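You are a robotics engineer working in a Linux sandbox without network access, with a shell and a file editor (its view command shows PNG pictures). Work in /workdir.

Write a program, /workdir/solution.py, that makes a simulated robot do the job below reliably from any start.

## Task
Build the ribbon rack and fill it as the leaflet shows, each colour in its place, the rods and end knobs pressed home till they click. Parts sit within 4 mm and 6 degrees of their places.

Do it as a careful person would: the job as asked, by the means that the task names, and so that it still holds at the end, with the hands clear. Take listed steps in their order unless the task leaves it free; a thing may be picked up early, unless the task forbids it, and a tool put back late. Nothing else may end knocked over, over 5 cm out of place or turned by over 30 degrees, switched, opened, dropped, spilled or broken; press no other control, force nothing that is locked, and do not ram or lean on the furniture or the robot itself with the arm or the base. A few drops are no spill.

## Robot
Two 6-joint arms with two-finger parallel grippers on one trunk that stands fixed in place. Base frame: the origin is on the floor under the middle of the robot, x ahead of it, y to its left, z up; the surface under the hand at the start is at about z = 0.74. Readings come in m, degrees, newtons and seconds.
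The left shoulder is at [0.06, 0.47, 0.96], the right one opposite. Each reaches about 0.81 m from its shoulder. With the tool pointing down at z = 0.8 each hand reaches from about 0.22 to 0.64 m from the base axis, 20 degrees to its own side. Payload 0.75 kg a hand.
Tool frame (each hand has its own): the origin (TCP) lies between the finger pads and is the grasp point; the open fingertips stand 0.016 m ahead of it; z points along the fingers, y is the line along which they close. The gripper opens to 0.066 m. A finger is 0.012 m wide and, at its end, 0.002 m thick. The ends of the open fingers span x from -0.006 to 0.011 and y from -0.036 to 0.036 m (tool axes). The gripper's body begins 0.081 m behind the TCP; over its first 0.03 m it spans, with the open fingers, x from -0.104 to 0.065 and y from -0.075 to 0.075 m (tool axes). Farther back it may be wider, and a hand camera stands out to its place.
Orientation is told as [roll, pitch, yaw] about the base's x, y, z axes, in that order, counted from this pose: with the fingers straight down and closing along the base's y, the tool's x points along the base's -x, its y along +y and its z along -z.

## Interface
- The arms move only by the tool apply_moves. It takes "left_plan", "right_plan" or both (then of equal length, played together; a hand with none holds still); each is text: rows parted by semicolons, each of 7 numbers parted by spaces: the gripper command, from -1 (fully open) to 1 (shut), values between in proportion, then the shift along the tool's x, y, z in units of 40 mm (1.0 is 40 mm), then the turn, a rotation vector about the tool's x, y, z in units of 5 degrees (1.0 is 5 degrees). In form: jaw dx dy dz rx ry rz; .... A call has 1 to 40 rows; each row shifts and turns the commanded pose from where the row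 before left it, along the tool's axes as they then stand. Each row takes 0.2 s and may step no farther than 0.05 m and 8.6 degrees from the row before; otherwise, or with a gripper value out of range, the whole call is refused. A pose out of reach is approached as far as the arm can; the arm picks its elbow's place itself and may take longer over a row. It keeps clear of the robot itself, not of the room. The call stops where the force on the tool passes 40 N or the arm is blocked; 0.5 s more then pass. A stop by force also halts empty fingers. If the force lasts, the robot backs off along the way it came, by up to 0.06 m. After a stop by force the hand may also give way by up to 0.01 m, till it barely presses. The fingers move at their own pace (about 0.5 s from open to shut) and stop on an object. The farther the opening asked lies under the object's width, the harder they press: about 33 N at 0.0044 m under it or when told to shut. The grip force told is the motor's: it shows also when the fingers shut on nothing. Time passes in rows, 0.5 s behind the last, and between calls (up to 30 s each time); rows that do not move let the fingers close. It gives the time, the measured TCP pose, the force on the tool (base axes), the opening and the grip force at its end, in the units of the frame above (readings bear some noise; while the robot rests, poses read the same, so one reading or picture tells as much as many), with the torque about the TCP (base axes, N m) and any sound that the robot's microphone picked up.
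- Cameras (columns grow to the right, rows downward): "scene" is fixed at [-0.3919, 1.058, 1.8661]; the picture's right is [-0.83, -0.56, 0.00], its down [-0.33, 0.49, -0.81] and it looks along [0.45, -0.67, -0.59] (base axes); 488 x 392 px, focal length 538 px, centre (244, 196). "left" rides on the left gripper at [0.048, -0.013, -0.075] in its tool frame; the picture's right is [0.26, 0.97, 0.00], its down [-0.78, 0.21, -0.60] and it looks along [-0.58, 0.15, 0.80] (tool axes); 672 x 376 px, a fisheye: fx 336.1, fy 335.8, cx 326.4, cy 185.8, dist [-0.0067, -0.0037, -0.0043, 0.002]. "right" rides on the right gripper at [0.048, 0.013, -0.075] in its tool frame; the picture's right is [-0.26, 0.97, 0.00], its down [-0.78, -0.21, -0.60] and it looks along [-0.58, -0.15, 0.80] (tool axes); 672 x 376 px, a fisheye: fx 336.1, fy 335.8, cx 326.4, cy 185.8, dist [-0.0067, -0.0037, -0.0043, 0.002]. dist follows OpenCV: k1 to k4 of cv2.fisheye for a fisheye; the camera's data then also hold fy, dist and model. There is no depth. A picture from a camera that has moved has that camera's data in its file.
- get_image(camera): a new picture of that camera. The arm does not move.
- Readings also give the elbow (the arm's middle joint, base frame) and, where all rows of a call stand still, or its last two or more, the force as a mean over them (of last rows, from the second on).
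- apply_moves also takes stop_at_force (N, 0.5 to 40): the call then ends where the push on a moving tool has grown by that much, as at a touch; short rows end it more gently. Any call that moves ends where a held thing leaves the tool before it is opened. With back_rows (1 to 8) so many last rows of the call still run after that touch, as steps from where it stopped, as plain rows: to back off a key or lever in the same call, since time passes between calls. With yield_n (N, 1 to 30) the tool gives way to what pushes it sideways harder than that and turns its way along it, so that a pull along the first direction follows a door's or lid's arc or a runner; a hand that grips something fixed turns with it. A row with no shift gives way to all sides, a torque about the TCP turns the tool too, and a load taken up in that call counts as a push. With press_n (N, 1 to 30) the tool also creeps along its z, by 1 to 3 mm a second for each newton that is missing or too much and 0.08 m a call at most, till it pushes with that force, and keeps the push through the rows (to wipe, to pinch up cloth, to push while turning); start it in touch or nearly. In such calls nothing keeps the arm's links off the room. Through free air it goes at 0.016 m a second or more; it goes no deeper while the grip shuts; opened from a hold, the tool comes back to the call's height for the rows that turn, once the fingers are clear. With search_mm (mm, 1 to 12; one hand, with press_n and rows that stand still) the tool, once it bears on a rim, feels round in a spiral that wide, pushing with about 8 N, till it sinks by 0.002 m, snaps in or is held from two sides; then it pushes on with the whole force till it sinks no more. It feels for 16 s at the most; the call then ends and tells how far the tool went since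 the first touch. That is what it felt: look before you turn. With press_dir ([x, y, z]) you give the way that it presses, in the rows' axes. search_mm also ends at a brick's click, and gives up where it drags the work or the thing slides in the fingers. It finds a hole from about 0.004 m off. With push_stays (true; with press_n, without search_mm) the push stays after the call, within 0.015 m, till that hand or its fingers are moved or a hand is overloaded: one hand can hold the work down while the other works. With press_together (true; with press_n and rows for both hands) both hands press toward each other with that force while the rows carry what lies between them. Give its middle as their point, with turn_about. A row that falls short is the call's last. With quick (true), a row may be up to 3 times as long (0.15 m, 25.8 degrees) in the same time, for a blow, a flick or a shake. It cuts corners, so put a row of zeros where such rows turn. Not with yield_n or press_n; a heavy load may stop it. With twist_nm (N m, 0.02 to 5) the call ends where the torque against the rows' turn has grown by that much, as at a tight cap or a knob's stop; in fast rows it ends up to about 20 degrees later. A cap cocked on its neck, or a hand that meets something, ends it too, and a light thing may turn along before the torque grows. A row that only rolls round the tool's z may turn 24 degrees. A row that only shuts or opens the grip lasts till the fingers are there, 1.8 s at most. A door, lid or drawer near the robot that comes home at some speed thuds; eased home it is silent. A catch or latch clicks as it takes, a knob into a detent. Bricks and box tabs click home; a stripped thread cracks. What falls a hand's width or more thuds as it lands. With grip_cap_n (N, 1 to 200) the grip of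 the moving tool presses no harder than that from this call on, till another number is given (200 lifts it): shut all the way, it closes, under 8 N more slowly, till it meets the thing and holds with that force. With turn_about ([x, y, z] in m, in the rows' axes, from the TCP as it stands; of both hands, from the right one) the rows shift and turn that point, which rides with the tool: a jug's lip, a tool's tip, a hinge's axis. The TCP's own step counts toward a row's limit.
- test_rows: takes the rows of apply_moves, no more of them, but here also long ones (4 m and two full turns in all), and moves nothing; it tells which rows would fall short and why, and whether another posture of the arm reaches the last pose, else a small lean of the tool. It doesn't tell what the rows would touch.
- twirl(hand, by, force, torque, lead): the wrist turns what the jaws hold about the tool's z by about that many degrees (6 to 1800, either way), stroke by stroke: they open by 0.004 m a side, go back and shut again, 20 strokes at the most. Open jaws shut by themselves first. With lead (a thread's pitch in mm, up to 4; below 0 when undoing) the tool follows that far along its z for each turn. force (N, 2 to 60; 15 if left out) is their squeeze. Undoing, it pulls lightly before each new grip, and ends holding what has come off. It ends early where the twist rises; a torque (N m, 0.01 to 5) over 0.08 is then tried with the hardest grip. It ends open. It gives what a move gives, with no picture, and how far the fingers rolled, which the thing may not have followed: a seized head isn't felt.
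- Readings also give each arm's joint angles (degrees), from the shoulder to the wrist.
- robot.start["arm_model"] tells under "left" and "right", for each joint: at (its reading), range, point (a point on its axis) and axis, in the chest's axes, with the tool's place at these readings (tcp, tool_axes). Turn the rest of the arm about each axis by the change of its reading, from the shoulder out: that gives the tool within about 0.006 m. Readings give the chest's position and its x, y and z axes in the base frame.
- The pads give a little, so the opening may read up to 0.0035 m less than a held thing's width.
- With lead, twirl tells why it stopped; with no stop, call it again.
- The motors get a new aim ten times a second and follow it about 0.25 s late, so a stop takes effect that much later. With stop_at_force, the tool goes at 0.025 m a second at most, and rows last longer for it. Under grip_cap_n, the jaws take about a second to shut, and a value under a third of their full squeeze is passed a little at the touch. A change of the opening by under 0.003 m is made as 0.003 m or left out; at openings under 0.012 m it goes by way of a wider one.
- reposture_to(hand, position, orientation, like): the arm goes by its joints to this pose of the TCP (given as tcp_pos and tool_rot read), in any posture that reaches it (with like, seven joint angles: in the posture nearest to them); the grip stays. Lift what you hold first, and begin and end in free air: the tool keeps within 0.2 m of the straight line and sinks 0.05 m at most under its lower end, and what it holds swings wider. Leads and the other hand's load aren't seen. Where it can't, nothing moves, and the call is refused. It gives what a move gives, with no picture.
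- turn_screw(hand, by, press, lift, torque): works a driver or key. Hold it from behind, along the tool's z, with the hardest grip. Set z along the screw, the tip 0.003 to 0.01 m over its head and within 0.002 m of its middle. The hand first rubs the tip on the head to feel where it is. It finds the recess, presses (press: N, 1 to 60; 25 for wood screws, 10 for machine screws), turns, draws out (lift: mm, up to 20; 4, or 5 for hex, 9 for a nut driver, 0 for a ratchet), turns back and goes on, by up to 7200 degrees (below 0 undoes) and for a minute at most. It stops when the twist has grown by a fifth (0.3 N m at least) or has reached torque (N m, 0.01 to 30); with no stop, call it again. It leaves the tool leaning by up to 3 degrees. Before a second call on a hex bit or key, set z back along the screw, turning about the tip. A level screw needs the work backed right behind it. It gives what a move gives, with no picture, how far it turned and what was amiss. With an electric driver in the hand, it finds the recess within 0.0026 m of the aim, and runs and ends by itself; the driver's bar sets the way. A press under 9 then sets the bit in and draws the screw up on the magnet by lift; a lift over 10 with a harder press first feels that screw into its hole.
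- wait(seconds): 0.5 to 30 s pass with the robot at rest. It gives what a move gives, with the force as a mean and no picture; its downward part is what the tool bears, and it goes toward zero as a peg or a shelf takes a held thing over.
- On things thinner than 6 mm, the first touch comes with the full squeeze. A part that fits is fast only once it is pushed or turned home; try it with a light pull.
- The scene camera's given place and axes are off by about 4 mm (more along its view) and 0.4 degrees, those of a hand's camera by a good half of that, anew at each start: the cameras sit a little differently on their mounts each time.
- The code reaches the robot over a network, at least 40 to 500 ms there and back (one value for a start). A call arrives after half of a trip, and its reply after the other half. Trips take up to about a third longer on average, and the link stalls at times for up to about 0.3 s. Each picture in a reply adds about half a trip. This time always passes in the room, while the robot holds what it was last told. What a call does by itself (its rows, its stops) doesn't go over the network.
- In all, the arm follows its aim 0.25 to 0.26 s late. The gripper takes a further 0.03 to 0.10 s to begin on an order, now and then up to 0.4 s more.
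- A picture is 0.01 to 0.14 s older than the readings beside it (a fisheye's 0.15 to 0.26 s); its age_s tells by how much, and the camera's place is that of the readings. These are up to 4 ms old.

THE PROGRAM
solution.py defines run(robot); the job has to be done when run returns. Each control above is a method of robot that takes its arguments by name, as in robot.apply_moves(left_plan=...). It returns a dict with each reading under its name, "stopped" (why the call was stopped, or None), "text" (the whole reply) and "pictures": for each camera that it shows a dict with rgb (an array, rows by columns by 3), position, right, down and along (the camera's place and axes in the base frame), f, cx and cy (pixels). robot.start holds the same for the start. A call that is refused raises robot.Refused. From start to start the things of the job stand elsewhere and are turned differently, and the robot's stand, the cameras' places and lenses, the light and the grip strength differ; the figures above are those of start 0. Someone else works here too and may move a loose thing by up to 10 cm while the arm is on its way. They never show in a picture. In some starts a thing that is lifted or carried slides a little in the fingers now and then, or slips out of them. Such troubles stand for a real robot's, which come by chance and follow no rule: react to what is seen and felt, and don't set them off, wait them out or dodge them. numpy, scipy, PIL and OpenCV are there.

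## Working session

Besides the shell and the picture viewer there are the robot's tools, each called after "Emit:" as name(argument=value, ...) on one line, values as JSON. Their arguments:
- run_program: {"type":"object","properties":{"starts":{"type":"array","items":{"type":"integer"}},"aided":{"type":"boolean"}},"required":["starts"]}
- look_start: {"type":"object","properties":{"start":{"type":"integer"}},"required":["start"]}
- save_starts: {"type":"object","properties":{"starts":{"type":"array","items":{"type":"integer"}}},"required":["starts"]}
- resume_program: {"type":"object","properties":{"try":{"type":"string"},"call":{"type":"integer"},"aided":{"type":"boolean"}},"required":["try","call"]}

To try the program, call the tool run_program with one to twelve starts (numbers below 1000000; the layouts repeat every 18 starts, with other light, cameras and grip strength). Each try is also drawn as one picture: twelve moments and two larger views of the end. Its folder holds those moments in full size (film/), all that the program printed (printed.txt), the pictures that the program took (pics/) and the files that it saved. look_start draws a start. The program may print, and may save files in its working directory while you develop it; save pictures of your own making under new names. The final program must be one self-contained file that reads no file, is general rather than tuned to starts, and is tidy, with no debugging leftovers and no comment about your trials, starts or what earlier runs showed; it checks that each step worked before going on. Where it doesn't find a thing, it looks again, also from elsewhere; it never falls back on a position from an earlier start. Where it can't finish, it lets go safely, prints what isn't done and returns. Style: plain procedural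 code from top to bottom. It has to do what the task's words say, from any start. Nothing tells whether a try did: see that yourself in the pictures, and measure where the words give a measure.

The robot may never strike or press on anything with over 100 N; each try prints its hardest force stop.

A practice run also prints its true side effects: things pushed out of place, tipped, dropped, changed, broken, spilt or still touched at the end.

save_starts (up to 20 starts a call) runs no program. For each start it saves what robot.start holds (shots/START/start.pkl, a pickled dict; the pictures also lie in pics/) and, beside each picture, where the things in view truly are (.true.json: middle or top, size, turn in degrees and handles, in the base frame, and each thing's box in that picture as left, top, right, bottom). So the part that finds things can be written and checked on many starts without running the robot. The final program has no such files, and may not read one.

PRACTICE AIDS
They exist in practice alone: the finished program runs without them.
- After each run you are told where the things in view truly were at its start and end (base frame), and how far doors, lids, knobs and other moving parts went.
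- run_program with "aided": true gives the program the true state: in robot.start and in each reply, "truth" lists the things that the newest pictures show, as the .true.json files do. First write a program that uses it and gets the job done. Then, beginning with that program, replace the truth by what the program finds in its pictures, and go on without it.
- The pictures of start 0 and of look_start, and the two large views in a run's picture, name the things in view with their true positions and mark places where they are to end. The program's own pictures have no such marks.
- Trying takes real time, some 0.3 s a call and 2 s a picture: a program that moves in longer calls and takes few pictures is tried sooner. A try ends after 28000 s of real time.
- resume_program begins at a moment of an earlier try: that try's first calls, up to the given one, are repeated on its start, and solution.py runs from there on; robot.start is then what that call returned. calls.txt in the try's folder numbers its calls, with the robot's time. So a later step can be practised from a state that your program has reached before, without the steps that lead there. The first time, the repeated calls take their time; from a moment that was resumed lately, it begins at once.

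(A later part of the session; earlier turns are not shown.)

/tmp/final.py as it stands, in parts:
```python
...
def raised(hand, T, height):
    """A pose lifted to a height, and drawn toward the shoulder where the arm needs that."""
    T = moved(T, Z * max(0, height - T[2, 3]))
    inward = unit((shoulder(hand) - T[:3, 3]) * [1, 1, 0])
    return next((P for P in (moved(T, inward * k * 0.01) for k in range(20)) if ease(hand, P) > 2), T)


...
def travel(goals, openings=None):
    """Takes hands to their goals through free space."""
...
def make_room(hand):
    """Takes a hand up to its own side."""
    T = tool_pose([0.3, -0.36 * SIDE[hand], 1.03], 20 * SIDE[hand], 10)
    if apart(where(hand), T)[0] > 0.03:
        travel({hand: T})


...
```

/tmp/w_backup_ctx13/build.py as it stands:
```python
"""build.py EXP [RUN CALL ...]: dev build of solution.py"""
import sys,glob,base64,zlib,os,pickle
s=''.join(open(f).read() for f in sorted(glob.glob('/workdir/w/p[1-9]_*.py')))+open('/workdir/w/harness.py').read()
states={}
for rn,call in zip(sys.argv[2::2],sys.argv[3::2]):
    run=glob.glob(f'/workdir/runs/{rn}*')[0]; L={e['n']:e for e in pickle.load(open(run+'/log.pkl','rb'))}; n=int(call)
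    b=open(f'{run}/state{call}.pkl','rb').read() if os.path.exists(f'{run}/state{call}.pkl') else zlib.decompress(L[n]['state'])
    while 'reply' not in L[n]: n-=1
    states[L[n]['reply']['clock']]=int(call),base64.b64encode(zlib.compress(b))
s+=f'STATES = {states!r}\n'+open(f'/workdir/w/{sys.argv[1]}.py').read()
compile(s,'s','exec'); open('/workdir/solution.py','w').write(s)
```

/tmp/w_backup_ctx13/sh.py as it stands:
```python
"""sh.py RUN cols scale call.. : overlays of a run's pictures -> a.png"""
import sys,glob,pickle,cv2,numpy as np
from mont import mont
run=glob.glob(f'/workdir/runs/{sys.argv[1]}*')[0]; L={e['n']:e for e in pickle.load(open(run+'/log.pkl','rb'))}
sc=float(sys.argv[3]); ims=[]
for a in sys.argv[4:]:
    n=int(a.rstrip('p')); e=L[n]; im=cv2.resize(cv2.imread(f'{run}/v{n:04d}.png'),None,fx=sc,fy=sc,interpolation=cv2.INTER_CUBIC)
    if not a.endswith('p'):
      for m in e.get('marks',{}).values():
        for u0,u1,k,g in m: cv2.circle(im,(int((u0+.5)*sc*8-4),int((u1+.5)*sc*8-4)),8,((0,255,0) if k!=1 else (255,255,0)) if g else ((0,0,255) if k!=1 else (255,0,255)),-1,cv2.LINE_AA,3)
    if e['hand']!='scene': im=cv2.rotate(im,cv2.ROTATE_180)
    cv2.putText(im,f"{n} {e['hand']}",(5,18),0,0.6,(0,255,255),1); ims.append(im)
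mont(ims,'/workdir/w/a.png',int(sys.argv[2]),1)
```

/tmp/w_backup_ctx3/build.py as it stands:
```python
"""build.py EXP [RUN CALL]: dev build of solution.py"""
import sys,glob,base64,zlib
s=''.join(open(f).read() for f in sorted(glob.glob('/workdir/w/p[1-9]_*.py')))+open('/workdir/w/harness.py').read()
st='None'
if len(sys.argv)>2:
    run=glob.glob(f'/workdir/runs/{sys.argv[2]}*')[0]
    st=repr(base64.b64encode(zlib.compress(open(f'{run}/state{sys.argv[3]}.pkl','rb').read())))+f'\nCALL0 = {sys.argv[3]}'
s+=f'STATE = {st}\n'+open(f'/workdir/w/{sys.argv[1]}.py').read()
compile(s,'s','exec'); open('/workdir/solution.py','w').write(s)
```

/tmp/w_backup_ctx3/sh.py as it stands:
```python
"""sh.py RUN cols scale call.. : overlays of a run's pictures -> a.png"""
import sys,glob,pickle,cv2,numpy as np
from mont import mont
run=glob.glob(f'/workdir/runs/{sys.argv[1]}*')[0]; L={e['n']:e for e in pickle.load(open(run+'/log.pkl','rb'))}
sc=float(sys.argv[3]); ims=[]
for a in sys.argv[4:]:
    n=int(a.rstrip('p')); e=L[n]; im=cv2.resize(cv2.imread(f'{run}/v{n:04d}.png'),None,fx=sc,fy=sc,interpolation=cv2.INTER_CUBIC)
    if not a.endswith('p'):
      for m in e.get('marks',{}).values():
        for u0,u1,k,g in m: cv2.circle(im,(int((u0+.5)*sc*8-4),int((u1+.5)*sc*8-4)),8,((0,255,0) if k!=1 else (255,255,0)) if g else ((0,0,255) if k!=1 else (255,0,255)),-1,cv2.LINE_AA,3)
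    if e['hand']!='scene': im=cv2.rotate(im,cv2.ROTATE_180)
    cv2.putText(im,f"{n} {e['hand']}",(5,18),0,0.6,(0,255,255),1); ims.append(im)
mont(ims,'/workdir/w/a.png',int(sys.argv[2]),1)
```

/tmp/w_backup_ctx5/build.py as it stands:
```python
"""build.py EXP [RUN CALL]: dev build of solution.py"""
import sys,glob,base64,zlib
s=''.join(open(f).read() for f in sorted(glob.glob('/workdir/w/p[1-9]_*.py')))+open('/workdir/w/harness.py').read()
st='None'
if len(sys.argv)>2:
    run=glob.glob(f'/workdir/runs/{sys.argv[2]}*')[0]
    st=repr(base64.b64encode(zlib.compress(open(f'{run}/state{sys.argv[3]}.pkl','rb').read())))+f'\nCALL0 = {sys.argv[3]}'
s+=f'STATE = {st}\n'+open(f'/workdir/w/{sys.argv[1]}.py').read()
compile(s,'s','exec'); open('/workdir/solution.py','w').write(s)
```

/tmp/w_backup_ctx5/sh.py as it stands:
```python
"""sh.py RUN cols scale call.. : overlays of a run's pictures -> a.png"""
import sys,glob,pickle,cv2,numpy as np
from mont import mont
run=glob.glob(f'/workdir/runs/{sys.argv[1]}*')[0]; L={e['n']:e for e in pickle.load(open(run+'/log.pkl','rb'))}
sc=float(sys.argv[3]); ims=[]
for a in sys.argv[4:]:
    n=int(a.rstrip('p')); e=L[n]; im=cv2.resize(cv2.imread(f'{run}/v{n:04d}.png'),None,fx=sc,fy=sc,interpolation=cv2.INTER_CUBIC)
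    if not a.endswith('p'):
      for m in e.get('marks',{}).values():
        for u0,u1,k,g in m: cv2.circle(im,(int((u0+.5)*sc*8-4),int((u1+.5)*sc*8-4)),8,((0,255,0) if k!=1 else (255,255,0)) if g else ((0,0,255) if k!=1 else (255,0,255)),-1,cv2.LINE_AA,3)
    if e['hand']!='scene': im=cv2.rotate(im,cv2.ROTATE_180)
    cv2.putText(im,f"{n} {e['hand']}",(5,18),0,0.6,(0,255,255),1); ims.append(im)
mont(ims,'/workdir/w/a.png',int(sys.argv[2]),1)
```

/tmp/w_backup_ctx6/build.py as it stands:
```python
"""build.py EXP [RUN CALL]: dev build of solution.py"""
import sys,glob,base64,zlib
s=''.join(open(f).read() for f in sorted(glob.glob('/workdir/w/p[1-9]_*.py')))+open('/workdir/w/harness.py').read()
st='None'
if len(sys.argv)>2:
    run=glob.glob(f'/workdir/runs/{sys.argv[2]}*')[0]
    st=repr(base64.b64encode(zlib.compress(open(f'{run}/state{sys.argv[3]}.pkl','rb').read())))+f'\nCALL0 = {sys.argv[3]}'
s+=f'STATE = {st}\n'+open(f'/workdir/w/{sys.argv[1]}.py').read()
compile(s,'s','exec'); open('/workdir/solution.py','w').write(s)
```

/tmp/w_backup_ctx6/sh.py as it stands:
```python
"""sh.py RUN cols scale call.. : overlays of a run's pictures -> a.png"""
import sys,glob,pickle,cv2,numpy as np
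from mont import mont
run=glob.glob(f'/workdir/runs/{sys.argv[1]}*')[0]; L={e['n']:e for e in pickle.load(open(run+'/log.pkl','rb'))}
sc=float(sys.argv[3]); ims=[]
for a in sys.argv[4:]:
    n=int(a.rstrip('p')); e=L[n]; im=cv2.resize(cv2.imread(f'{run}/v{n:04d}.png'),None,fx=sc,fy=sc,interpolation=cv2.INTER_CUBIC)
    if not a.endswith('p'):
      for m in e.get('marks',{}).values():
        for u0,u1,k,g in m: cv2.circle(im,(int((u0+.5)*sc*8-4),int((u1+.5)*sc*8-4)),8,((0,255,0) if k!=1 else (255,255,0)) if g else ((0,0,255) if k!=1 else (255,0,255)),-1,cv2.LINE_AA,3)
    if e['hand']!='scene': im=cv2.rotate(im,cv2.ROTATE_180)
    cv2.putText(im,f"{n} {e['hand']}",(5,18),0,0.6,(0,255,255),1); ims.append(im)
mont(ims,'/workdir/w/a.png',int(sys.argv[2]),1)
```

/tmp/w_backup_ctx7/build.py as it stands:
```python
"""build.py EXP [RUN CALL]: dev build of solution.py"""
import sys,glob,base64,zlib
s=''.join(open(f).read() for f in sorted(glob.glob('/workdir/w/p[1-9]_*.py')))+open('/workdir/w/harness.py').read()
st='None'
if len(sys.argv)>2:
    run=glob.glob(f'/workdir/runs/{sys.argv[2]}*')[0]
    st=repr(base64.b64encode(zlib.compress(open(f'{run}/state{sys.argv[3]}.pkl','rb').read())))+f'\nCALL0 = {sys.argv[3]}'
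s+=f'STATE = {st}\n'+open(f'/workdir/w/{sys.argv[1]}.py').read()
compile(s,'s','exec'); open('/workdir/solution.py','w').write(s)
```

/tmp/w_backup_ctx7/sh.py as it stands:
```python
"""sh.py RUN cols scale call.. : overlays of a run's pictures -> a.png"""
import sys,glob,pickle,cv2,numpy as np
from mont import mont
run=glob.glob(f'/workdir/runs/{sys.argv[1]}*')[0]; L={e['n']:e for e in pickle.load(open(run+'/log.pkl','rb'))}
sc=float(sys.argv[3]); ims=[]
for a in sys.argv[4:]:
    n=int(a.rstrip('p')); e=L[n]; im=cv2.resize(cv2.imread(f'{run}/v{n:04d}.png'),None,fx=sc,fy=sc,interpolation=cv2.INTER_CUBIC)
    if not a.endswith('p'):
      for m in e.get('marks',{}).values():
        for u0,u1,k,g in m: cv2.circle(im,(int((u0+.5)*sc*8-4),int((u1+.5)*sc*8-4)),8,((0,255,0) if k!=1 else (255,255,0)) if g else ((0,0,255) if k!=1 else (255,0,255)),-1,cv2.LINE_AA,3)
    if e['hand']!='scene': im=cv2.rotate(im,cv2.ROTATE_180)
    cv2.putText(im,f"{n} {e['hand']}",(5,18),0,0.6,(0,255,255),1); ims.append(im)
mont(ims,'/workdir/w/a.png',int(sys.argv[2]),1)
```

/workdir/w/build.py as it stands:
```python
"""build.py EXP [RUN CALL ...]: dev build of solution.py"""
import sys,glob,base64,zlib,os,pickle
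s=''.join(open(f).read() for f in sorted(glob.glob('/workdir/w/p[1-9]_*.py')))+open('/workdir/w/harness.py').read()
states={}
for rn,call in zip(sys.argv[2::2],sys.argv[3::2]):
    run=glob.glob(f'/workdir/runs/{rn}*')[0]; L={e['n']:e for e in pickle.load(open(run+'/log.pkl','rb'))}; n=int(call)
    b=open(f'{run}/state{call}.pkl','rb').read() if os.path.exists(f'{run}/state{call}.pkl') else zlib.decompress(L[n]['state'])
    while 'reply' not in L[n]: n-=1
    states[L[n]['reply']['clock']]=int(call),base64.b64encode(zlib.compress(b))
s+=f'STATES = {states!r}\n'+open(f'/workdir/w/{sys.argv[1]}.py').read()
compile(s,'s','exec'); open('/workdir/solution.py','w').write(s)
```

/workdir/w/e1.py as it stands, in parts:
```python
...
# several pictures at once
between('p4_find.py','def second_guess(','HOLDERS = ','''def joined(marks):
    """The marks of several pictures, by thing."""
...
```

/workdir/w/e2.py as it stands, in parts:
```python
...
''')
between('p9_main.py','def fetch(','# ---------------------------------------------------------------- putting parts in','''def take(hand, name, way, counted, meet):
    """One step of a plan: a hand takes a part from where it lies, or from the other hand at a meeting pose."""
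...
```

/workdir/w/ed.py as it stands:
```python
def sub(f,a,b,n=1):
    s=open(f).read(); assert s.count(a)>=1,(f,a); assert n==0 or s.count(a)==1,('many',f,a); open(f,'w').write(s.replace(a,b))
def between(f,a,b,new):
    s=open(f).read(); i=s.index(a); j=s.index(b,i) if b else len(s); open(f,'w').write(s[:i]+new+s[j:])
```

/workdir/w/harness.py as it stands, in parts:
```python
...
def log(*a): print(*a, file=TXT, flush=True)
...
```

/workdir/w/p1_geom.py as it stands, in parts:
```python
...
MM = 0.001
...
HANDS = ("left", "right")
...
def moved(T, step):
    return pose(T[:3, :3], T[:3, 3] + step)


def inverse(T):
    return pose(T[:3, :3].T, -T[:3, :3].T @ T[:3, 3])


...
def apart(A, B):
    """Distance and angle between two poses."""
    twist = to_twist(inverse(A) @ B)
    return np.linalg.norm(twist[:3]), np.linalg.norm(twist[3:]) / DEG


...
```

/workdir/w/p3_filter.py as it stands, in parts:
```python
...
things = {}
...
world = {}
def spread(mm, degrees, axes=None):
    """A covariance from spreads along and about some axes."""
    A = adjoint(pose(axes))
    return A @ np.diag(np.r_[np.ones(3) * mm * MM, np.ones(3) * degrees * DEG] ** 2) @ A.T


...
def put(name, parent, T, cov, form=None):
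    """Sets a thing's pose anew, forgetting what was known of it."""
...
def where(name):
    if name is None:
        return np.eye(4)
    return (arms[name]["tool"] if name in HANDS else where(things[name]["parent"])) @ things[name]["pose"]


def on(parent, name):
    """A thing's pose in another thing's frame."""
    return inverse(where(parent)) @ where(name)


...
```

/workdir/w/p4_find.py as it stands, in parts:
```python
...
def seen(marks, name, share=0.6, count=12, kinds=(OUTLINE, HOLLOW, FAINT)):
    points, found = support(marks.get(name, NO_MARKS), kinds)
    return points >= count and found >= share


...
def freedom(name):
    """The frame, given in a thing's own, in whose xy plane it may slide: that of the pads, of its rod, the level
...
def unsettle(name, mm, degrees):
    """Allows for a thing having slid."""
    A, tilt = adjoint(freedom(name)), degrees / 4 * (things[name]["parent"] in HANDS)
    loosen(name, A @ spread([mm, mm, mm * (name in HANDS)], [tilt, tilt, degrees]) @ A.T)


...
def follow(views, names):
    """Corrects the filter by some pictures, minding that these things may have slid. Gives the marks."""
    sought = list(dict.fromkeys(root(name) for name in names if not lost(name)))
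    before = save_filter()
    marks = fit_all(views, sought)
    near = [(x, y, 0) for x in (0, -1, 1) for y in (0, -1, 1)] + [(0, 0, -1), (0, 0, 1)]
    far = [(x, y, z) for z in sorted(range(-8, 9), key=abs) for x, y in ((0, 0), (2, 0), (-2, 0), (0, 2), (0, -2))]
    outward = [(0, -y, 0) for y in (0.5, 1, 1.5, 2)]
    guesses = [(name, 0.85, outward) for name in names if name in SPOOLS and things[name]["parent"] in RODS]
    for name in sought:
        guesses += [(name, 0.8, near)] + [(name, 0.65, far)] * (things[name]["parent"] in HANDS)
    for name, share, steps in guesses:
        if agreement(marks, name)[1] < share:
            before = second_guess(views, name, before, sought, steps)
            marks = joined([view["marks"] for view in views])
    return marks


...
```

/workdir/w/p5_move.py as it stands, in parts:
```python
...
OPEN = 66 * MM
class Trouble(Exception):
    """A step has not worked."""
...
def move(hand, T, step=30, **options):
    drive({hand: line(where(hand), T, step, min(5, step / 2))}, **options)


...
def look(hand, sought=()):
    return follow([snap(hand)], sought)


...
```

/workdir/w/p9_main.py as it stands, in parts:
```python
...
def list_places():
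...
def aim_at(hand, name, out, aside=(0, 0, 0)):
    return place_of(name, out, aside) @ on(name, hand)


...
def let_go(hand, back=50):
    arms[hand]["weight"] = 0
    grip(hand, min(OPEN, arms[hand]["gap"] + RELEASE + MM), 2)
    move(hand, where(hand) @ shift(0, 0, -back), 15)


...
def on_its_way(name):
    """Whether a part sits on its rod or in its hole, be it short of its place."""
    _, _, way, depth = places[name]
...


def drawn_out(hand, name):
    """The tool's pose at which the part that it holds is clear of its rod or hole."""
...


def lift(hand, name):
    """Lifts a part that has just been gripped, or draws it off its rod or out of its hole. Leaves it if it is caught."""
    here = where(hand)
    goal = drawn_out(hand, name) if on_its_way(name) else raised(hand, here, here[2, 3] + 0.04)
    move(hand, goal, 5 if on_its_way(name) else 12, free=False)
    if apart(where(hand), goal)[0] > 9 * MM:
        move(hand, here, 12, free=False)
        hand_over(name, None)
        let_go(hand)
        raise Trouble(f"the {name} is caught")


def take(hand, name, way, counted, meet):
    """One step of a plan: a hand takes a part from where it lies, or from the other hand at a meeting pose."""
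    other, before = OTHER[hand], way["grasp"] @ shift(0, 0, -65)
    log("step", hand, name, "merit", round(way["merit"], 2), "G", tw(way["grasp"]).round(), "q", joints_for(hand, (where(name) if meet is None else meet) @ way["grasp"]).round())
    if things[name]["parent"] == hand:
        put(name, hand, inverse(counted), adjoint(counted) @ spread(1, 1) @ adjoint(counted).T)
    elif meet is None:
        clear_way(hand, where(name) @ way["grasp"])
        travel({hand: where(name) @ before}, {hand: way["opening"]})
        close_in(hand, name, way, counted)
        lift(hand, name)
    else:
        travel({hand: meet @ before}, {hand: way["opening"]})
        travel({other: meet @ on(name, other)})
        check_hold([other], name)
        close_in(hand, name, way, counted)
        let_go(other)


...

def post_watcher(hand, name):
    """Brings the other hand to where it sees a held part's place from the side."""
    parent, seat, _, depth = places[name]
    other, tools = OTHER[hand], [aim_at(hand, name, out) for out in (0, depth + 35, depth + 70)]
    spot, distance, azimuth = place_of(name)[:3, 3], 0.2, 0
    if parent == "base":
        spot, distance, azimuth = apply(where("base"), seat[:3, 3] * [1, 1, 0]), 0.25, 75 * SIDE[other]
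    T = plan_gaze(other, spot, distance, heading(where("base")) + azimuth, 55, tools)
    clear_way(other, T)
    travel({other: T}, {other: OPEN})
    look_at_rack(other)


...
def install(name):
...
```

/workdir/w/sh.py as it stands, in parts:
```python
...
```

```bash
cd /workdir/w; mkdir -p ../bak/ctx15; cp p?_*.py ../bak/ctx15/; cat > /tmp/e.py <<'E'
from ed import *
between('p9_main.py','def lift(hand, name):','def take(hand','''def put_back(hand, name, why):
    """Sets a part down where a hand has just taken it, and gives up this try."""
    tool, T = things[name]["taken"]
    move(hand, tool, 8, free=False)
    put(name, None, T, spread(2, 2))
    let_go(hand)
    raise Trouble(f"the {name} {why}")


def lift(hand, name):
    """Lifts a part that has just been gripped, or draws it off its rod or out of its hole. Leaves it if it is caught."""
    here = where(hand)
    things[name]["taken"] = here, where(name)
    goal = drawn_out(hand, name) if on_its_way(name) else raised(hand, here, here[2, 3] + 0.04)
    move(hand, goal, 5 if on_its_way(name) else 12, free=False)
    if apart(where(hand), goal)[0] > 9 * MM:
        put_back(hand, name, "is caught")


def check_lifted(hand, name):
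    """Looks at a part that still hangs over the spot where it was taken. Puts it back if it has sunk in the fingers."""
    tool, T = things[name]["taken"]
    if apart(where(hand), tool)[0] < 0.07:
        unsettle(name, 1.5, 1.5)
        if not seen(look(hand, [name]), name, 0.55, 8) or apart(inverse(tool) @ T, on(hand, name))[0] > 12 * MM:
            put_back(hand, name, "has sunk in the fingers")


''')
sub('p9_main.py','''        post_watcher(hand, name)
    travel({hand: aim_at(hand, name, depth + 35)})''','''        post_watcher(hand, name)
    if name == "upright":
        check_lifted(hand, name)
    travel({hand: aim_at(hand, name, depth + 35)})''')
sub('p4_find.py','''        guesses += [(name, 0.8, near)] + [(name, 0.65, far)] * (things[name]["parent"] in HANDS)
''','''        up = (where(name) @ freedom(name))[2, :2]
        sinking = [(*(-up * k), 0) for k in range(3, 8)] * (name == "upright")
        guesses += [(name, 0.8, near)] + [(name, 0.65, sinking + far)] * (things[name]["parent"] in HANDS)
''')
E
PYTHONPATH=. python3 /tmp/e.py
cat > x16.py <<'E'
def main():
    list_places()
    k = int(world["robot"].n) % 2
    fired = []
    def drop(hand):
        fired.append(1); log("== inject")
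        r = world["robot"]
        j = 1 - 2 * 0.022 / OPEN
        r.apply_moves(**{hand + "_plan": f"{j} 0 0 0 0 0 0; {j} 0 0 0 0 0 0; 1 0 0 0 0 0 0; 1 0 0 0 0 0 0; 1 0 0 0 0 0 0"})
    pw, w = post_watcher, watch
    def post(hand, name):
        pw(hand, name)
        if not fired and WHEN == "lifted": drop(hand)
    def wt(hand, name):
        if not fired and WHEN == "waiting": drop(hand)
        w(hand, name)
    globals().update(post_watcher=post, watch=wt)
    install("upright")
    for hand in HANDS: make_room(hand)
WHEN = "lifted"
E
python3 build.py x16 041_start336 78 041_start339 63 041_start343 53
```

```text
(no output)
```

Emit:
resume_program(try="041_start343", call=53)

```text
start 343: the program ran to its end; ended at 193 s after 54 calls; force stops 0; side effects: none; picture: runs/046_start343/film.png
truly, at the start (base frame, m): rack base middle [0.507, -0.037, 0.754], turned -100.0 degrees; rack upright middle [0.481, 0.385, 0.828], turned -4.0 degrees; ribbon spool middle [0.482, -0.292, 0.774], turned -7.0 degrees; ribbon spool middle [0.572, -0.36, 0.774], turned -7.0 degrees; ribbon spool middle [0.384, -0.28, 0.774], turned -7.0 degrees; ribbon spool middle [0.586, -0.249, 0.774], turned -7.0 degrees; ribbon spool middle [0.467, -0.403, 0.774], turned -7.0 degrees; ribbon spool middle [0.377, -0.335, 0.774], turned -7.0 degrees; ribbon spool middle [0.579, -0.305, 0.774], turned -7.0 degrees; ribbon spool middle [0.37, -0.391, 0.774], turned -7.0 degrees; ribbon spool middle [0.489, -0.237, 0.774], turned -7.0 degrees; ribbon spool middle [0.564, -0.416, 0.774], turned -7.0 degrees; ribbon spool middle [0.392, -0.224, 0.774], turned -7.0 degrees; ribbon spool middle [0.474, -0.348, 0.774], turned -7.0 degrees; guide bar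 middle [0.362, 0.272, 0.768], turned -94.0 degrees; long rod middle [0.593, 0.264, 0.762], turned -4.0 degrees
truly, at the end (base frame, m): rack base middle [0.404, -0.048, 0.754], turned -98.0 degrees; rack upright middle [0.429, 0.024, 0.828], turned -8.0 degrees; ribbon spool middle [0.482, -0.292, 0.774], turned -7.0 degrees; ribbon spool middle [0.572, -0.36, 0.774], turned -7.0 degrees; ribbon spool middle [0.384, -0.28, 0.774], turned -7.0 degrees; ribbon spool middle [0.586, -0.249, 0.774], turned -7.0 degrees; ribbon spool middle [0.467, -0.403, 0.774], turned -7.0 degrees; ribbon spool middle [0.377, -0.335, 0.774], turned -7.0 degrees; ribbon spool middle [0.579, -0.305, 0.774], turned -7.0 degrees; ribbon spool middle [0.37, -0.391, 0.774], turned -7.0 degrees; ribbon spool middle [0.489, -0.237, 0.774], turned -7.0 degrees; ribbon spool middle [0.564, -0.416, 0.774], turned -7.0 degrees; ribbon spool middle [0.392, -0.224, 0.774], turned -7.0 degrees; ribbon spool middle [0.474, -0.348, 0.774], turned -7.0 degrees; guide bar middle [0.362, 0.273, 0.768], turned -94.0 degrees; long rod middle [0.594, 0.265, 0.762], turned -4.0 degrees
upright: the upright has sunk in the fingers
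calls 107 real 150
```

```bash
cd /workdir/w; cut -c1-220 ../runs/046_start343/log.txt | sed -n 1,62p; sed -i 's/^WHEN = .*/WHEN = "waiting"/' x16.py; python3 build.py x16 041_start336 78 041_start339 63 041_start343 53
```

```text
step left upright merit 0.57 G [ 13.   0.  89.   0. 155.   0.] q [ 13.  16. 113.  -9.  26.  16.]
  #54 l t108 n16 at [480. 380. 923.] err [-0.1 -2.   6.4  0.4 -0.3  0. ] F [0.4, 0.0, 3.0] gap 44.6 g 0.1
  #55 l see mat:57/0.98 up:129/1.00 rod1:74/0.95 rod2:76/0.93
  #56 l t110 n3 at [499. 381. 879.] err [ 0.5  1.1 -1.2 -0.   0.2 -0.3] F [-4.5, 0.9, 1.1] gap 44.6 g 0.0
  #57 l see mat:56/0.54 up:149/1.00 rod1:72/0.88 rod2:80/0.90
  #58 l t112 n3 at [510. 380. 856.] err [ 1.   1.1 -2.3 -0.2  0.  -0.1] F [-4.5, 1.1, 1.7] gap 44.6 g 0.0
  #59 l t114 n0 at [510. 380. 856.] err  F [-6.0, 0.4, 2.0] gap 17.7 g 32.9
  #60 l t116 n4 at [511. 379. 892.] err [ 0.6 -0.7 -3.6 -0.2  0.3 -0.3] F [0.1, 1.0, -7.0] gap 17.7 g 33.2
== held upright call 60
  #61 r t119 n7 at [ 349. -178.  932.] err [-1.4  1.3  0.8 -0.  -0.2 -0.1] F [-3.0, -4.2, -0.2] gap 66.0 g 0.1
  #62 r see mat:23/0.65 tray:46/1.00 base:155/0.99 up:54/1.00 rod1:24/0.92 rod2:24/0.96 rod3:21/0.95 knob1:7/1.00 knob2:10/0.90 knob3:17/1.00 s5:33/1.00 s6:10/0.30 s9:34/0.94 s10:13/0.46
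== inject
  #64 l see mat:64/0.98 up:80/1.00 rod1:83/0.96 rod2:47/0.96
  #65 l t126 n6 at [524. 379. 888.] err [13.9 -1.4 32.  -0.9 -4.7 -0.4] F [-7.4, 2.4, 27.6] gap 17.7 g 32.9
  #66 l t127 n0 at [513. 379. 858.] err  F [0.8, 0.6, 2.5] gap 28.6 g 0.1
  #67 l t128 n4 at [492. 382. 900.] err [ 0.6  0.3 -2.7 -0.1  0.1 -0.3] F [5.6, -1.8, -2.1] gap 28.6 g 0.1
TROUBLE upright the upright has sunk in the fingers
  #68 l t131 n8 at [ 297.  360. 1030.] err [-2.6 -0.3  0.3 -0.2 -0.1 -0.2] F [4.3, -1.8, 1.3] gap 28.6 g 0.0
  #69 r t134 n7 at [ 300. -361. 1030.] err [-0.1 -0.8  0.4 -0.1  0.  -0.2] F [4.7, 2.2, 1.1] gap 66.0 g 0.0
  #70 r t136 n5 at [ 305. -175. 1013.] err [-2.9  0.7  1.6  0.3  0.1  0. ] F [-3.5, -5.1, -1.7] gap 66.0 g 0.0
  #71 r see mat:25/0.68 tray:83/0.92 base:166/0.99 up:24/1.00 rod1:25/1.00 rod2:25/0.96 rod3:17/0.94 s1:32/0.88 s2:22/1.00 s3:6/1.00 s5:26/1.00 s6:25/0.92 s7:26/1.00 s8:32/0.94 s9:18/1.00 s10:21/0.95 s11:21/1.00 s12:27/0
  #72 r t139 n5 at [287. -98. 973.] err [-0.4 -0.6  1.9  0.1 -0.2 -0.1] F [-2.1, -5.8, -0.3] gap 66.0 g 0.0
  #73 r see tray:69/1.00 base:170/0.98 s1:39/0.95 s2:40/0.95 s3:39/0.97 s4:33/1.00 s6:18/0.78 s7:31/0.90 s8:29/1.00 s12:16/1.00
  #74 l t142 n4 at [ 379.  487. 1012.] err [ 1.7  0.3 -1.3  0.1 -0.2  0.2] F [-4.2, -1.2, -0.7] gap 65.7 g 0.1
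  #75 l see mat:39/1.00 base:8/0.75 bar:43/0.84 up:110/0.99 rod1:28/1.00 rod2:27/0.93 rod3:21/0.95
  #75 l see try upright 10 [498. 380. 769.   0.  -0.  -5.] all 110/0.99 mat:39/1.00 base:8/0.75 bar:43/0.81 up:110/0.99 rod1:28/1.00 rod2:27/0.96 rod3:21/0.95
  #76 l t146 n2 at [400. 467. 969.] err [ 0.2  0.1 -2.9  0.   0.2  0.2] F [0.5, 0.4, 2.8] gap 65.7 g 0.1
  #77 l see mat:38/0.89 base:7/0.86 bar:45/0.69 up:121/0.98 rod1:26/0.92 rod2:27/0.96 rod3:18/0.94
  #77 l see try upright 10 [498. 380. 769.   0.  -0.  -5.] all 230/0.99 mat:38/0.89 base:7/0.86 bar:45/0.69 up:120/0.98 rod1:26/0.92 rod2:27/0.96 rod3:18/0.94
step left upright merit 0.57 G [ 13.   0.  89.   0. 155.   0.] q [ 13.  17. 113.  -9.  26.  16.]
  #78 l t155 n6 at [485. 381. 919.] err [ 2.   0.2  2.8 -0.1  0.1 -0.2] F [0.5, 0.2, 3.0] gap 44.6 g 0.1
  #79 l see mat:58/0.98 up:123/1.00 rod1:75/0.95 rod2:76/0.93
  #80 l t157 n3 at [501. 381. 881.] err [ 0.6  0.6  1.7 -0.   0.1  0. ] F [-4.5, 1.6, 1.7] gap 44.6 g 0.0
  #81 l see mat:57/0.51 up:135/1.00 rod1:78/0.88 rod2:80/0.92
  #82 l t160 n3 at [513. 379. 859.] err [1.8 0.  0.5 0.2 0.2 0. ] F [-4.7, 0.7, 1.7] gap 44.6 g 0.0
  #83 l t161 n0 at [514. 379. 859.] err  F [-6.2, 1.3, 1.0] gap 17.7 g 32.9
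  #84 l t163 n4 at [515. 380. 897.] err [ 1.1  0.5 -1.6 -0.   0.2 -0.1] F [-0.6, 0.3, -7.0] gap 17.7 g 33.0
== held upright call 84
  #85 r t166 n8 at [ 350. -180.  930.] err [-0.4  0.7 -0.4 -0.2 -0.  -0.1] F [4.0, 4.7, 0.2] gap 66.0 g 0.0
  #86 r see mat:23/0.65 tray:47/0.98 base:156/0.99 up:58/0.97 rod1:24/0.96 rod2:24/0.83 rod3:20/0.85 knob1:7/1.00 knob2:10/1.00 knob3:17/1.00 s5:34/1.00 s6:11/0.36 s9:34/0.97 s10:14/0.64
  #87 l see f-1:72/0.85 mat:64/0.95 up:88/1.00 rod1:82/0.95 rod2:26/0.92
  #88 l t171 n11 at [451.  16. 911.] err [-0.3 -0.2 -2.7 -0.1  0.2  0.1] F [-4.7, 7.5, -3.3] gap 17.7 g 33.0
  #89 r see tray:48/0.98 base:157/0.91 up:119/0.98 s5:34/1.00 s6:11/0.45 s9:34/0.97 s10:14/0.50
  #90 l see f-1:72/0.83 mat:47/0.64 tray:33/0.97 base:65/1.00 up:87/0.99 rod1:47/0.87 rod2:43/0.91 rod3:40/0.90 knob2:8/0.88 knob3:20/0.85 s5:35/0.94 s9:43/0.98 s10:31/0.90 s11:16/0.94
  #91 l t174 n3 at [451.  18. 886.] err [ 1.1  1.1 -0.1 -0.3  0.   0.2] F [0.0, -1.6, -0.8] gap 17.7 g 32.9
  #92 r see tray:48/0.98 base:114/0.97 up:108/0.95 s5:34/0.94 s6:11/0.45 s9:34/0.94 s10:15/0.60
  #93 l see f-1:72/0.85 mat:30/0.90 tray:35/1.00 base:76/1.00 up:88/0.98 rod1:47/0.94 rod2:43/0.93 rod3:39/0.95 knob2:6/0.83 knob3:21/0.95 s5:37/0.95 s9:44/1.00 s10:31/1.00 s11:7/1.00
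   lined up upright [-0.8  0.6  0. ] [ 0.1  0.1 -0.8 -0.3  0.   0.1] hold [  50.8   -0.1   73.7   -0.3 -154.8    0.1]
  #94 l t177 n4 at [451.  18. 874.] err [ 0.9  0.4 -0.5 -0.3  0.   0.1] F [-0.1, -0.8, 0.9] gap 17.7 g 33.4
  #95 r see tray:48/0.98 base:107/0.98 up:83/0.94 s5:34/0.94 s6:11/0.36 s9:34/0.91 s10:15/0.60
  #96 l see f-1:72/0.85 mat:28/0.93 tray:26/1.00 base:83/1.00 up:77/0.92 rod1:48/0.92 rod2:45/0.87 rod3:39/0.97 knob3:20/0.90 s5:38/0.95 s9:45/1.00 s10:24/0.88
   entered upright 4.5 5.6 [-0.6  0.5 16.7 -0.3  0.1  0. ]
  #97 l t180 n2 at [452.  17. 870.] err [ 0.8  0.5 -0.4  0.   0.2  0. ] F [-5.5, 7.8, -3.2] gap 17.7 g 32.0
  #98 r see tray:47/0.98 base:105/0.97 up:79/0.96 s5:34/0.94 s6:11/0.36 s9:34/1.00 s10:15/0.73
  #99 l see mat:28/0.93 tray:23/1.00 base:84/1.00 up:76/0.93 rod1:48/0.90 rod2:45/0.89 rod3:38/0.97 knob3:19/0.89 s5:37/0.97 s9:46/1.00 s10:22/0.82
   entered upright 8.5 9.5 [-0.3  0.1 12.8  0.   0.2 -0. ]
  #100 l t182 n4 at [452.  17. 857.] err [ 0.4 -0.1  2.8  0.1 -0.2 -0. ] F [-2.3, 0.0, 9.6] gap 17.5 g 33.5
  #101 r see tray:47/0.98 base:101/0.96 up:76/0.99 rod3:8/1.00 knob1:7/0.86 s5:34/0.94 s6:11/0.36 s9:34/0.91 s10:15/0.67
  #102 l see f-1:72/0.85 mat:25/1.00 tray:17/1.00 base:86/1.00 up:52/0.94 rod1:48/0.90 rod2:45/0.89 rod3:31/0.97 knob3:18/0.83 s5:37/0.97 s9:41/1.00 s10:17/1.00
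   seated upright [-0.   0.1  0.2  0.5 -0.3 -0.1]
  #103 l t184 n0 at [451.  15. 856.] err  F [1.1, -2.9, 1.7] gap 28.6 g 0.2
  #104 l t186 n4 at [431.  20. 901.] err [ 1.1  1.2 -0.3 -0.1  0.   0.2] F [5.4, -7.5, -1.2] gap 28.6 g 0.2
```

Emit:
resume_program(try="041_start343", call=53)

```text
start 343: the program ran to its end; ended at 152 s after 34 calls; force stops 0; side effects: none; picture: runs/047_start343/film.png
truly, at the start (base frame, m): rack base middle [0.507, -0.037, 0.754], turned -100.0 degrees; rack upright middle [0.481, 0.385, 0.828], turned -4.0 degrees; ribbon spool middle [0.482, -0.292, 0.774], turned -7.0 degrees; ribbon spool middle [0.572, -0.36, 0.774], turned -7.0 degrees; ribbon spool middle [0.384, -0.28, 0.774], turned -7.0 degrees; ribbon spool middle [0.586, -0.249, 0.774], turned -7.0 degrees; ribbon spool middle [0.467, -0.403, 0.774], turned -7.0 degrees; ribbon spool middle [0.377, -0.335, 0.774], turned -7.0 degrees; ribbon spool middle [0.579, -0.305, 0.774], turned -7.0 degrees; ribbon spool middle [0.37, -0.391, 0.774], turned -7.0 degrees; ribbon spool middle [0.489, -0.237, 0.774], turned -7.0 degrees; ribbon spool middle [0.564, -0.416, 0.774], turned -7.0 degrees; ribbon spool middle [0.392, -0.224, 0.774], turned -7.0 degrees; ribbon spool middle [0.474, -0.348, 0.774], turned -7.0 degrees; guide bar middle [0.362, 0.272, 0.768], turned -94.0 degrees; long rod middle [0.593, 0.264, 0.762], turned -4.0 degrees
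truly, at the end (base frame, m): rack base middle [0.403, -0.049, 0.754], turned -98.0 degrees; rack upright middle [0.428, 0.024, 0.828], turned -8.0 degrees; ribbon spool middle [0.482, -0.292, 0.774], turned -7.0 degrees; ribbon spool middle [0.572, -0.36, 0.774], turned -7.0 degrees; ribbon spool middle [0.384, -0.28, 0.774], turned -7.0 degrees; ribbon spool middle [0.586, -0.249, 0.774], turned -7.0 degrees; ribbon spool middle [0.467, -0.403, 0.774], turned -7.0 degrees; ribbon spool middle [0.377, -0.335, 0.774], turned -7.0 degrees; ribbon spool middle [0.579, -0.305, 0.774], turned -7.0 degrees; ribbon spool middle [0.37, -0.391, 0.774], turned -7.0 degrees; ribbon spool middle [0.489, -0.237, 0.774], turned -7.0 degrees; ribbon spool middle [0.564, -0.416, 0.774], turned -7.0 degrees; ribbon spool middle [0.392, -0.224, 0.774], turned -7.0 degrees; ribbon spool middle [0.474, -0.348, 0.774], turned -7.0 degrees; guide bar middle [0.362, 0.273, 0.768], turned -93.0 degrees; long rod middle [0.593, 0.264, 0.762], turned -3.0 degrees
calls 87 real 89
```

```bash
cd /workdir/w; grep -A24 "== inject" ../runs/047_start343/log.txt | cut -c1-170; cat > /tmp/e.py <<'E'
from ed import *
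sub('p9_main.py','''    tool, T = things[name]["taken"]
    move(hand, tool, 8, free=False)
''','''    T = things[name]["taken"][1]
    move(hand, moved(where(hand), T[:3, 3] - where(name)[:3, 3]), 8, free=False)
''')
E
PYTHONPATH=. python3 /tmp/e.py; sed -i 's/^WHEN = .*/WHEN = "lifted"/' x16.py; python3 build.py x16 041_start336 78 041_start339 63 041_start343 53
```

```text
== inject
  #66 r see tray:44/1.00 base:99/0.96 up:117/0.97 s5:32/1.00 s6:9/0.33 s9:34/0.88 s10:12/0.58
  #67 l see mat:47/0.72 tray:32/0.97 base:59/1.00 up:82/0.91 rod1:47/0.91 rod2:43/0.88 rod3:42/0.95 knob2:7/0.86 knob3:15/0.93 s5:34/0.97 s9:43/0.98 s10:31/0.97 s11:16/1.
  #68 l t130 n1 at [459.  13. 923.] err [ 3.2 -3.1  2.3 -0.5 -0.1 -0.2] F [6.3, -9.7, -2.3] gap 17.7 g 32.8
  #69 r see tray:44/1.00 base:109/0.96 up:123/0.98 s5:32/1.00 s6:9/0.33 s9:34/0.79 s10:12/0.42
  #70 l see mat:48/0.96 tray:30/0.97 base:56/1.00 up:81/0.99 rod1:47/0.85 rod2:44/0.91 rod3:43/0.95 knob3:10/0.90 s5:30/0.97 s9:43/1.00 s10:31/1.00 s11:17/0.82
  #71 l t132 n1 at [457.  15. 919.] err [ 0.7 -1.2 -2.3 -0.5  0.1  0.1] F [7.4, -10.6, -2.8] gap 17.7 g 33.2
  #72 r see tray:44/1.00 base:105/0.96 up:118/0.96 s5:32/1.00 s6:9/0.44 s9:34/0.76 s10:12/0.42
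  #73 l see mat:48/0.90 tray:31/0.97 base:58/1.00 up:81/0.96 rod1:47/0.83 rod2:43/0.93 rod3:42/0.95 knob2:7/0.86 knob3:13/1.00 s5:31/0.97 s9:43/0.98 s10:31/1.00 s11:16/1.
   lined up upright [-0.8  0.6  0. ] [ 0.1 -2.7 -2.3 -0.5  0.2  0.1] hold [  68.9   -0.2  104.1   -0.1 -155.5   -0.1]
  #74 l t135 n4 at [457.  17. 909.] err [ 0.8  0.9 -0.3 -0.4 -0.1 -0.1] F [2.0, -1.1, -0.5] gap 17.7 g 32.3
  #75 r see tray:44/1.00 base:103/0.97 up:95/0.94 s5:31/1.00 s6:9/0.44 s9:34/0.79 s10:12/0.50
  #76 l see mat:47/0.66 tray:32/0.84 base:65/1.00 up:80/0.96 rod1:47/0.89 rod2:43/0.91 rod3:42/0.90 knob2:6/1.00 knob3:14/0.93 s5:34/0.94 s9:43/1.00 s10:32/0.97 s11:14/1.
   entered upright 4.5 5.3 [-0.6  0.6 17.  -0.3 -0.2 -0.1]
  #77 l t138 n2 at [457.  17. 908.] err [-0.1  1.6  2.6 -0.2 -0.2 -0.2] F [-2.3, 3.2, -1.0] gap 17.7 g 33.0
  #78 r see tray:44/1.00 base:103/0.98 up:91/0.95 s5:31/1.00 s6:9/0.33 s9:34/0.88 s10:12/0.42
  #79 l see mat:47/0.66 tray:33/0.88 base:65/1.00 up:79/0.97 rod1:47/0.91 rod2:43/0.88 rod3:41/0.93 knob2:6/1.00 knob3:14/0.93 s5:34/0.97 s9:43/0.98 s10:32/0.97 s11:14/1.
   entered upright 8.5 6.4 [-0.7  0.6 15.9 -0.2 -0.3 -0.1]
  #80 l t141 n5 at [457.  17. 892.] err [-0.3  1.8  2.9 -0.4 -0.5 -0.1] F [-1.9, 0.4, 6.4] gap 17.7 g 33.4
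  #81 r see tray:44/1.00 base:98/0.96 up:90/0.99 rod3:8/0.88 knob1:7/1.00 s5:31/1.00 s6:9/0.33 s9:34/0.85 s10:12/0.58
  #82 l see mat:47/0.62 tray:34/1.00 base:72/1.00 up:77/0.94 rod1:47/0.89 rod2:43/0.91 rod3:40/0.97 knob3:18/0.94 s5:38/0.97 s9:44/1.00 s10:32/0.97 s11:8/0.88
   seated upright [-0.4  0.6 -0.  -0.3 -0.4 -0.2]
  #83 l t143 n0 at [456.  17. 891.] err  F [-3.5, 5.8, 0.5] gap 28.7 g 0.1
  #84 l t145 n4 at [434.  23. 935.] err [-1.3  3.2 -1.8  0.1  0.2  0.2] F [1.1, -3.3, -2.6] gap 28.7 g 0.0
  #85 l see mat:47/0.68 tray:32/1.00 base:81/0.99 up:98/0.98 rod1:44/0.88 rod2:42/0.88 rod3:39/0.87 knob1:11/1.00 knob2:22/0.91 knob3:18/0.94 s5:43/0.98 s6:15/0.80 s9:38/
```

Emit:
resume_program(try="041_start339", call=63)

```text
start 339: the program ran to its end; ended at 331 s after 83 calls; force stops 0; side effects: none; picture: runs/048_start339/film.png
truly, at the start (base frame, m): rack base middle [0.428, -0.127, 0.754], turned -89.0 degrees; rack upright middle [0.434, 0.275, 0.828], turned 11.0 degrees; ribbon spool middle [0.453, -0.402, 0.774], turned -8.0 degrees; ribbon spool middle [0.542, -0.471, 0.774], turned -8.0 degrees; ribbon spool middle [0.356, -0.389, 0.774], turned -8.0 degrees; ribbon spool middle [0.558, -0.36, 0.774], turned -8.0 degrees; ribbon spool middle [0.438, -0.513, 0.774], turned -8.0 degrees; ribbon spool middle [0.348, -0.444, 0.774], turned -8.0 degrees; ribbon spool middle [0.55, -0.416, 0.774], turned -8.0 degrees; ribbon spool middle [0.341, -0.5, 0.774], turned -8.0 degrees; ribbon spool middle [0.461, -0.347, 0.774], turned -8.0 degrees; ribbon spool middle [0.535, -0.527, 0.774], turned -8.0 degrees; ribbon spool middle [0.364, -0.333, 0.774], turned -8.0 degrees; ribbon spool middle [0.445, -0.458, 0.774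], turned -8.0 degrees; guide bar middle [0.33, 0.059, 0.76], turned 141.0 degrees; long rod middle [0.573, 0.186, 0.762], turned 11.0 degrees
truly, at the end (base frame, m): rack base middle [0.373, -0.108, 0.754], turned -94.0 degrees; rack upright middle [0.414, 0.357, 0.763], turned 12.0 degrees; ribbon spool middle [0.453, -0.402, 0.774], turned -8.0 degrees; ribbon spool middle [0.542, -0.471, 0.774], turned -8.0 degrees; ribbon spool middle [0.356, -0.389, 0.774], turned -8.0 degrees; ribbon spool middle [0.558, -0.36, 0.774], turned -8.0 degrees; ribbon spool middle [0.438, -0.513, 0.774], turned -8.0 degrees; ribbon spool middle [0.348, -0.444, 0.774], turned -8.0 degrees; ribbon spool middle [0.55, -0.416, 0.774], turned -8.0 degrees; ribbon spool middle [0.341, -0.5, 0.774], turned -8.0 degrees; ribbon spool middle [0.461, -0.347, 0.774], turned -8.0 degrees; ribbon spool middle [0.535, -0.527, 0.774], turned -8.0 degrees; ribbon spool middle [0.364, -0.333, 0.774], turned -8.0 degrees; ribbon spool middle [0.445, -0.458, 0.774], turned -8.0 degrees; guide bar middle [0.329, 0.061, 0.76], turned 142.0 degrees; long rod middle [0.573, 0.186, 0.762], turned 11.0 degrees
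upright: the upright has sunk in the fingers
upright: there is no way to hold the upright for its place
upright: there is no way to hold the upright for its place
upright: there is no way to hold the upright for its place
upright: there is no way to hold the upright for its place
upright: there is no way to hold the upright for its place
Traceback (most recent call last):
  File "solution.py", line 2544, in run
    main()
    ~~~~^^
  File "solution.py", line 2567, in main
    install("upright")
    ~~~~~~~^^^^^^^^^^^
  File "solution.py", line 2432, in install
    raise Trouble(f"the {name} would not go in")
<run_path>.Trouble: the upright would not go in

calls 146 real 228
```

```bash
cd /workdir/w; cut -c1-170 ../runs/048_start339/log.txt | sed -n 8,26p; python3 sh.py 048 2 1.2 72p 74p 79p 83p
```

```text
  #70 l t156 n4 at [448. 279. 897.] err [ 0.4 -0.5 -2.2  0.1  0.2  0.2] F [0.7, 0.3, -7.2] gap 17.6 g 32.6
== held upright call 70
  #71 r t160 n11 at [ 319. -237.  934.] err [ 0.9  0.4  3.4 -0.4 -0.4 -0. ] F [5.0, 2.4, -0.4] gap 65.6 g 0.0
  #72 r see mat:14/1.00 tray:26/1.00 base:153/0.95 bar:20/0.98 up:78/0.99 rod1:25/0.92 rod2:24/1.00 rod3:23/0.91 knob1:12/0.92 knob2:13/0.97 knob3:16/1.00 s5:7/1.00 s9:12
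== inject
  #74 l see mat:51/0.86 up:76/1.00 rod1:71/0.94
  #75 l t166 n3 at [453. 277. 902.] err [ 6.4 -3.2 18.6 -0.6 -2.3 -1. ] F [-6.4, 1.9, 22.3] gap 17.6 g 33.1
  #76 l t168 n0 at [448. 280. 886.] err  F [0.1, -0.1, 2.0] gap 28.8 g 0.3
  #77 l t170 n4 at [418. 275. 925.] err [-1.1  0.4 -2.  -0.   0.3 -0.1] F [4.4, -2.1, -1.5] gap 28.8 g 0.0
TROUBLE upright the upright has sunk in the fingers
  #78 l t173 n6 at [ 301.  360. 1029.] err [ 0.6  0.2 -1.  -0.3 -0.2  0. ] F [2.0, -1.9, -1.1] gap 28.8 g 0.1
  #79 r t176 n8 at [ 301. -361. 1029.] err [ 1.5 -0.6 -1.3  0.6  0.1 -0.1] F [0.6, 0.9, -3.0] gap 65.6 g 0.1
  #80 r t178 n4 at [ 267. -228. 1014.] err [-0.2 -0.4  2.   0.2  0.2 -0.3] F [-2.9, -2.9, -1.7] gap 65.6 g 0.0
  #81 r see mat:10/0.80 tray:68/0.99 base:170/0.99 bar:13/0.97 up:22/0.14 rod1:24/0.88 rod2:23/0.96 rod3:23/0.91 knob2:7/1.00 knob3:16/1.00 s1:28/1.00 s2:14/0.93 s5:25/0.
  #82 r t181 n4 at [ 247. -149.  971.] err [ 0.2  0.2 -0.   0.   0.1 -0.1] F [-1.7, -4.6, -0.2] gap 65.6 g 0.0
  #83 r see mat:9/1.00 tray:72/0.99 base:170/0.99 bar:29/0.97 s1:41/0.98 s2:39/0.95 s3:34/0.97 s4:22/0.91 s5:11/0.91 s6:31/0.87 s7:29/0.93 s8:26/0.96 s11:9/0.89 s12:26/0.
  #84 l t184 n2 at [ 292.  349. 1012.] err [-0.2 -1.2 -0.7  0.   0.   0.1] F [-0.4, 0.4, 3.4] gap 65.6 g 0.0
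  #85 l see mat:35/1.00 base:32/0.75 bar:28/0.95 up:106/0.06 rod1:27/1.00 rod2:26/0.99 rod3:26/0.99 knob1:9/1.00
  #85 l see try upright 10 [429. 302. 770. -98. -11.   8.] all 130/0.94 mat:50/0.96 base:32/0.75 bar:28/0.97 up:130/0.94 rod1:45/0.96 rod2:41/0.94 rod3:37/0.96 knob1:9/1.[ WARN:0@0.034] global loadsave.cpp:275 findDecoder imread_('/workdir/runs/048_start339/v0079.png'): can't open/read file: check file path/integrity
Traceback (most recent call last):
  File "/workdir/w/sh.py", line 7, in <module>
    n=int(a.rstrip('p')); e=L[n]; im=cv2.resize(cv2.imread(f'{run}/v{n:04d}.png'),None,fx=sc,fy=sc,interpolation=cv2.INTER_CUBIC)
                                     ~~~~~~~~~~^^^^^^^^^^^^^^^^^^^^^^^^^^^^^^^^^^^^^^^^^^^^^^^^^^^^^^^^^^^^^^^^^^^^^^^^^^^^^^^^^^
cv2.error: OpenCV(4.12.0) /io/opencv/modules/imgproc/src/resize.cpp:4208: error: (-215:Assertion failed) !ssize.empty() in function 'resize'
```

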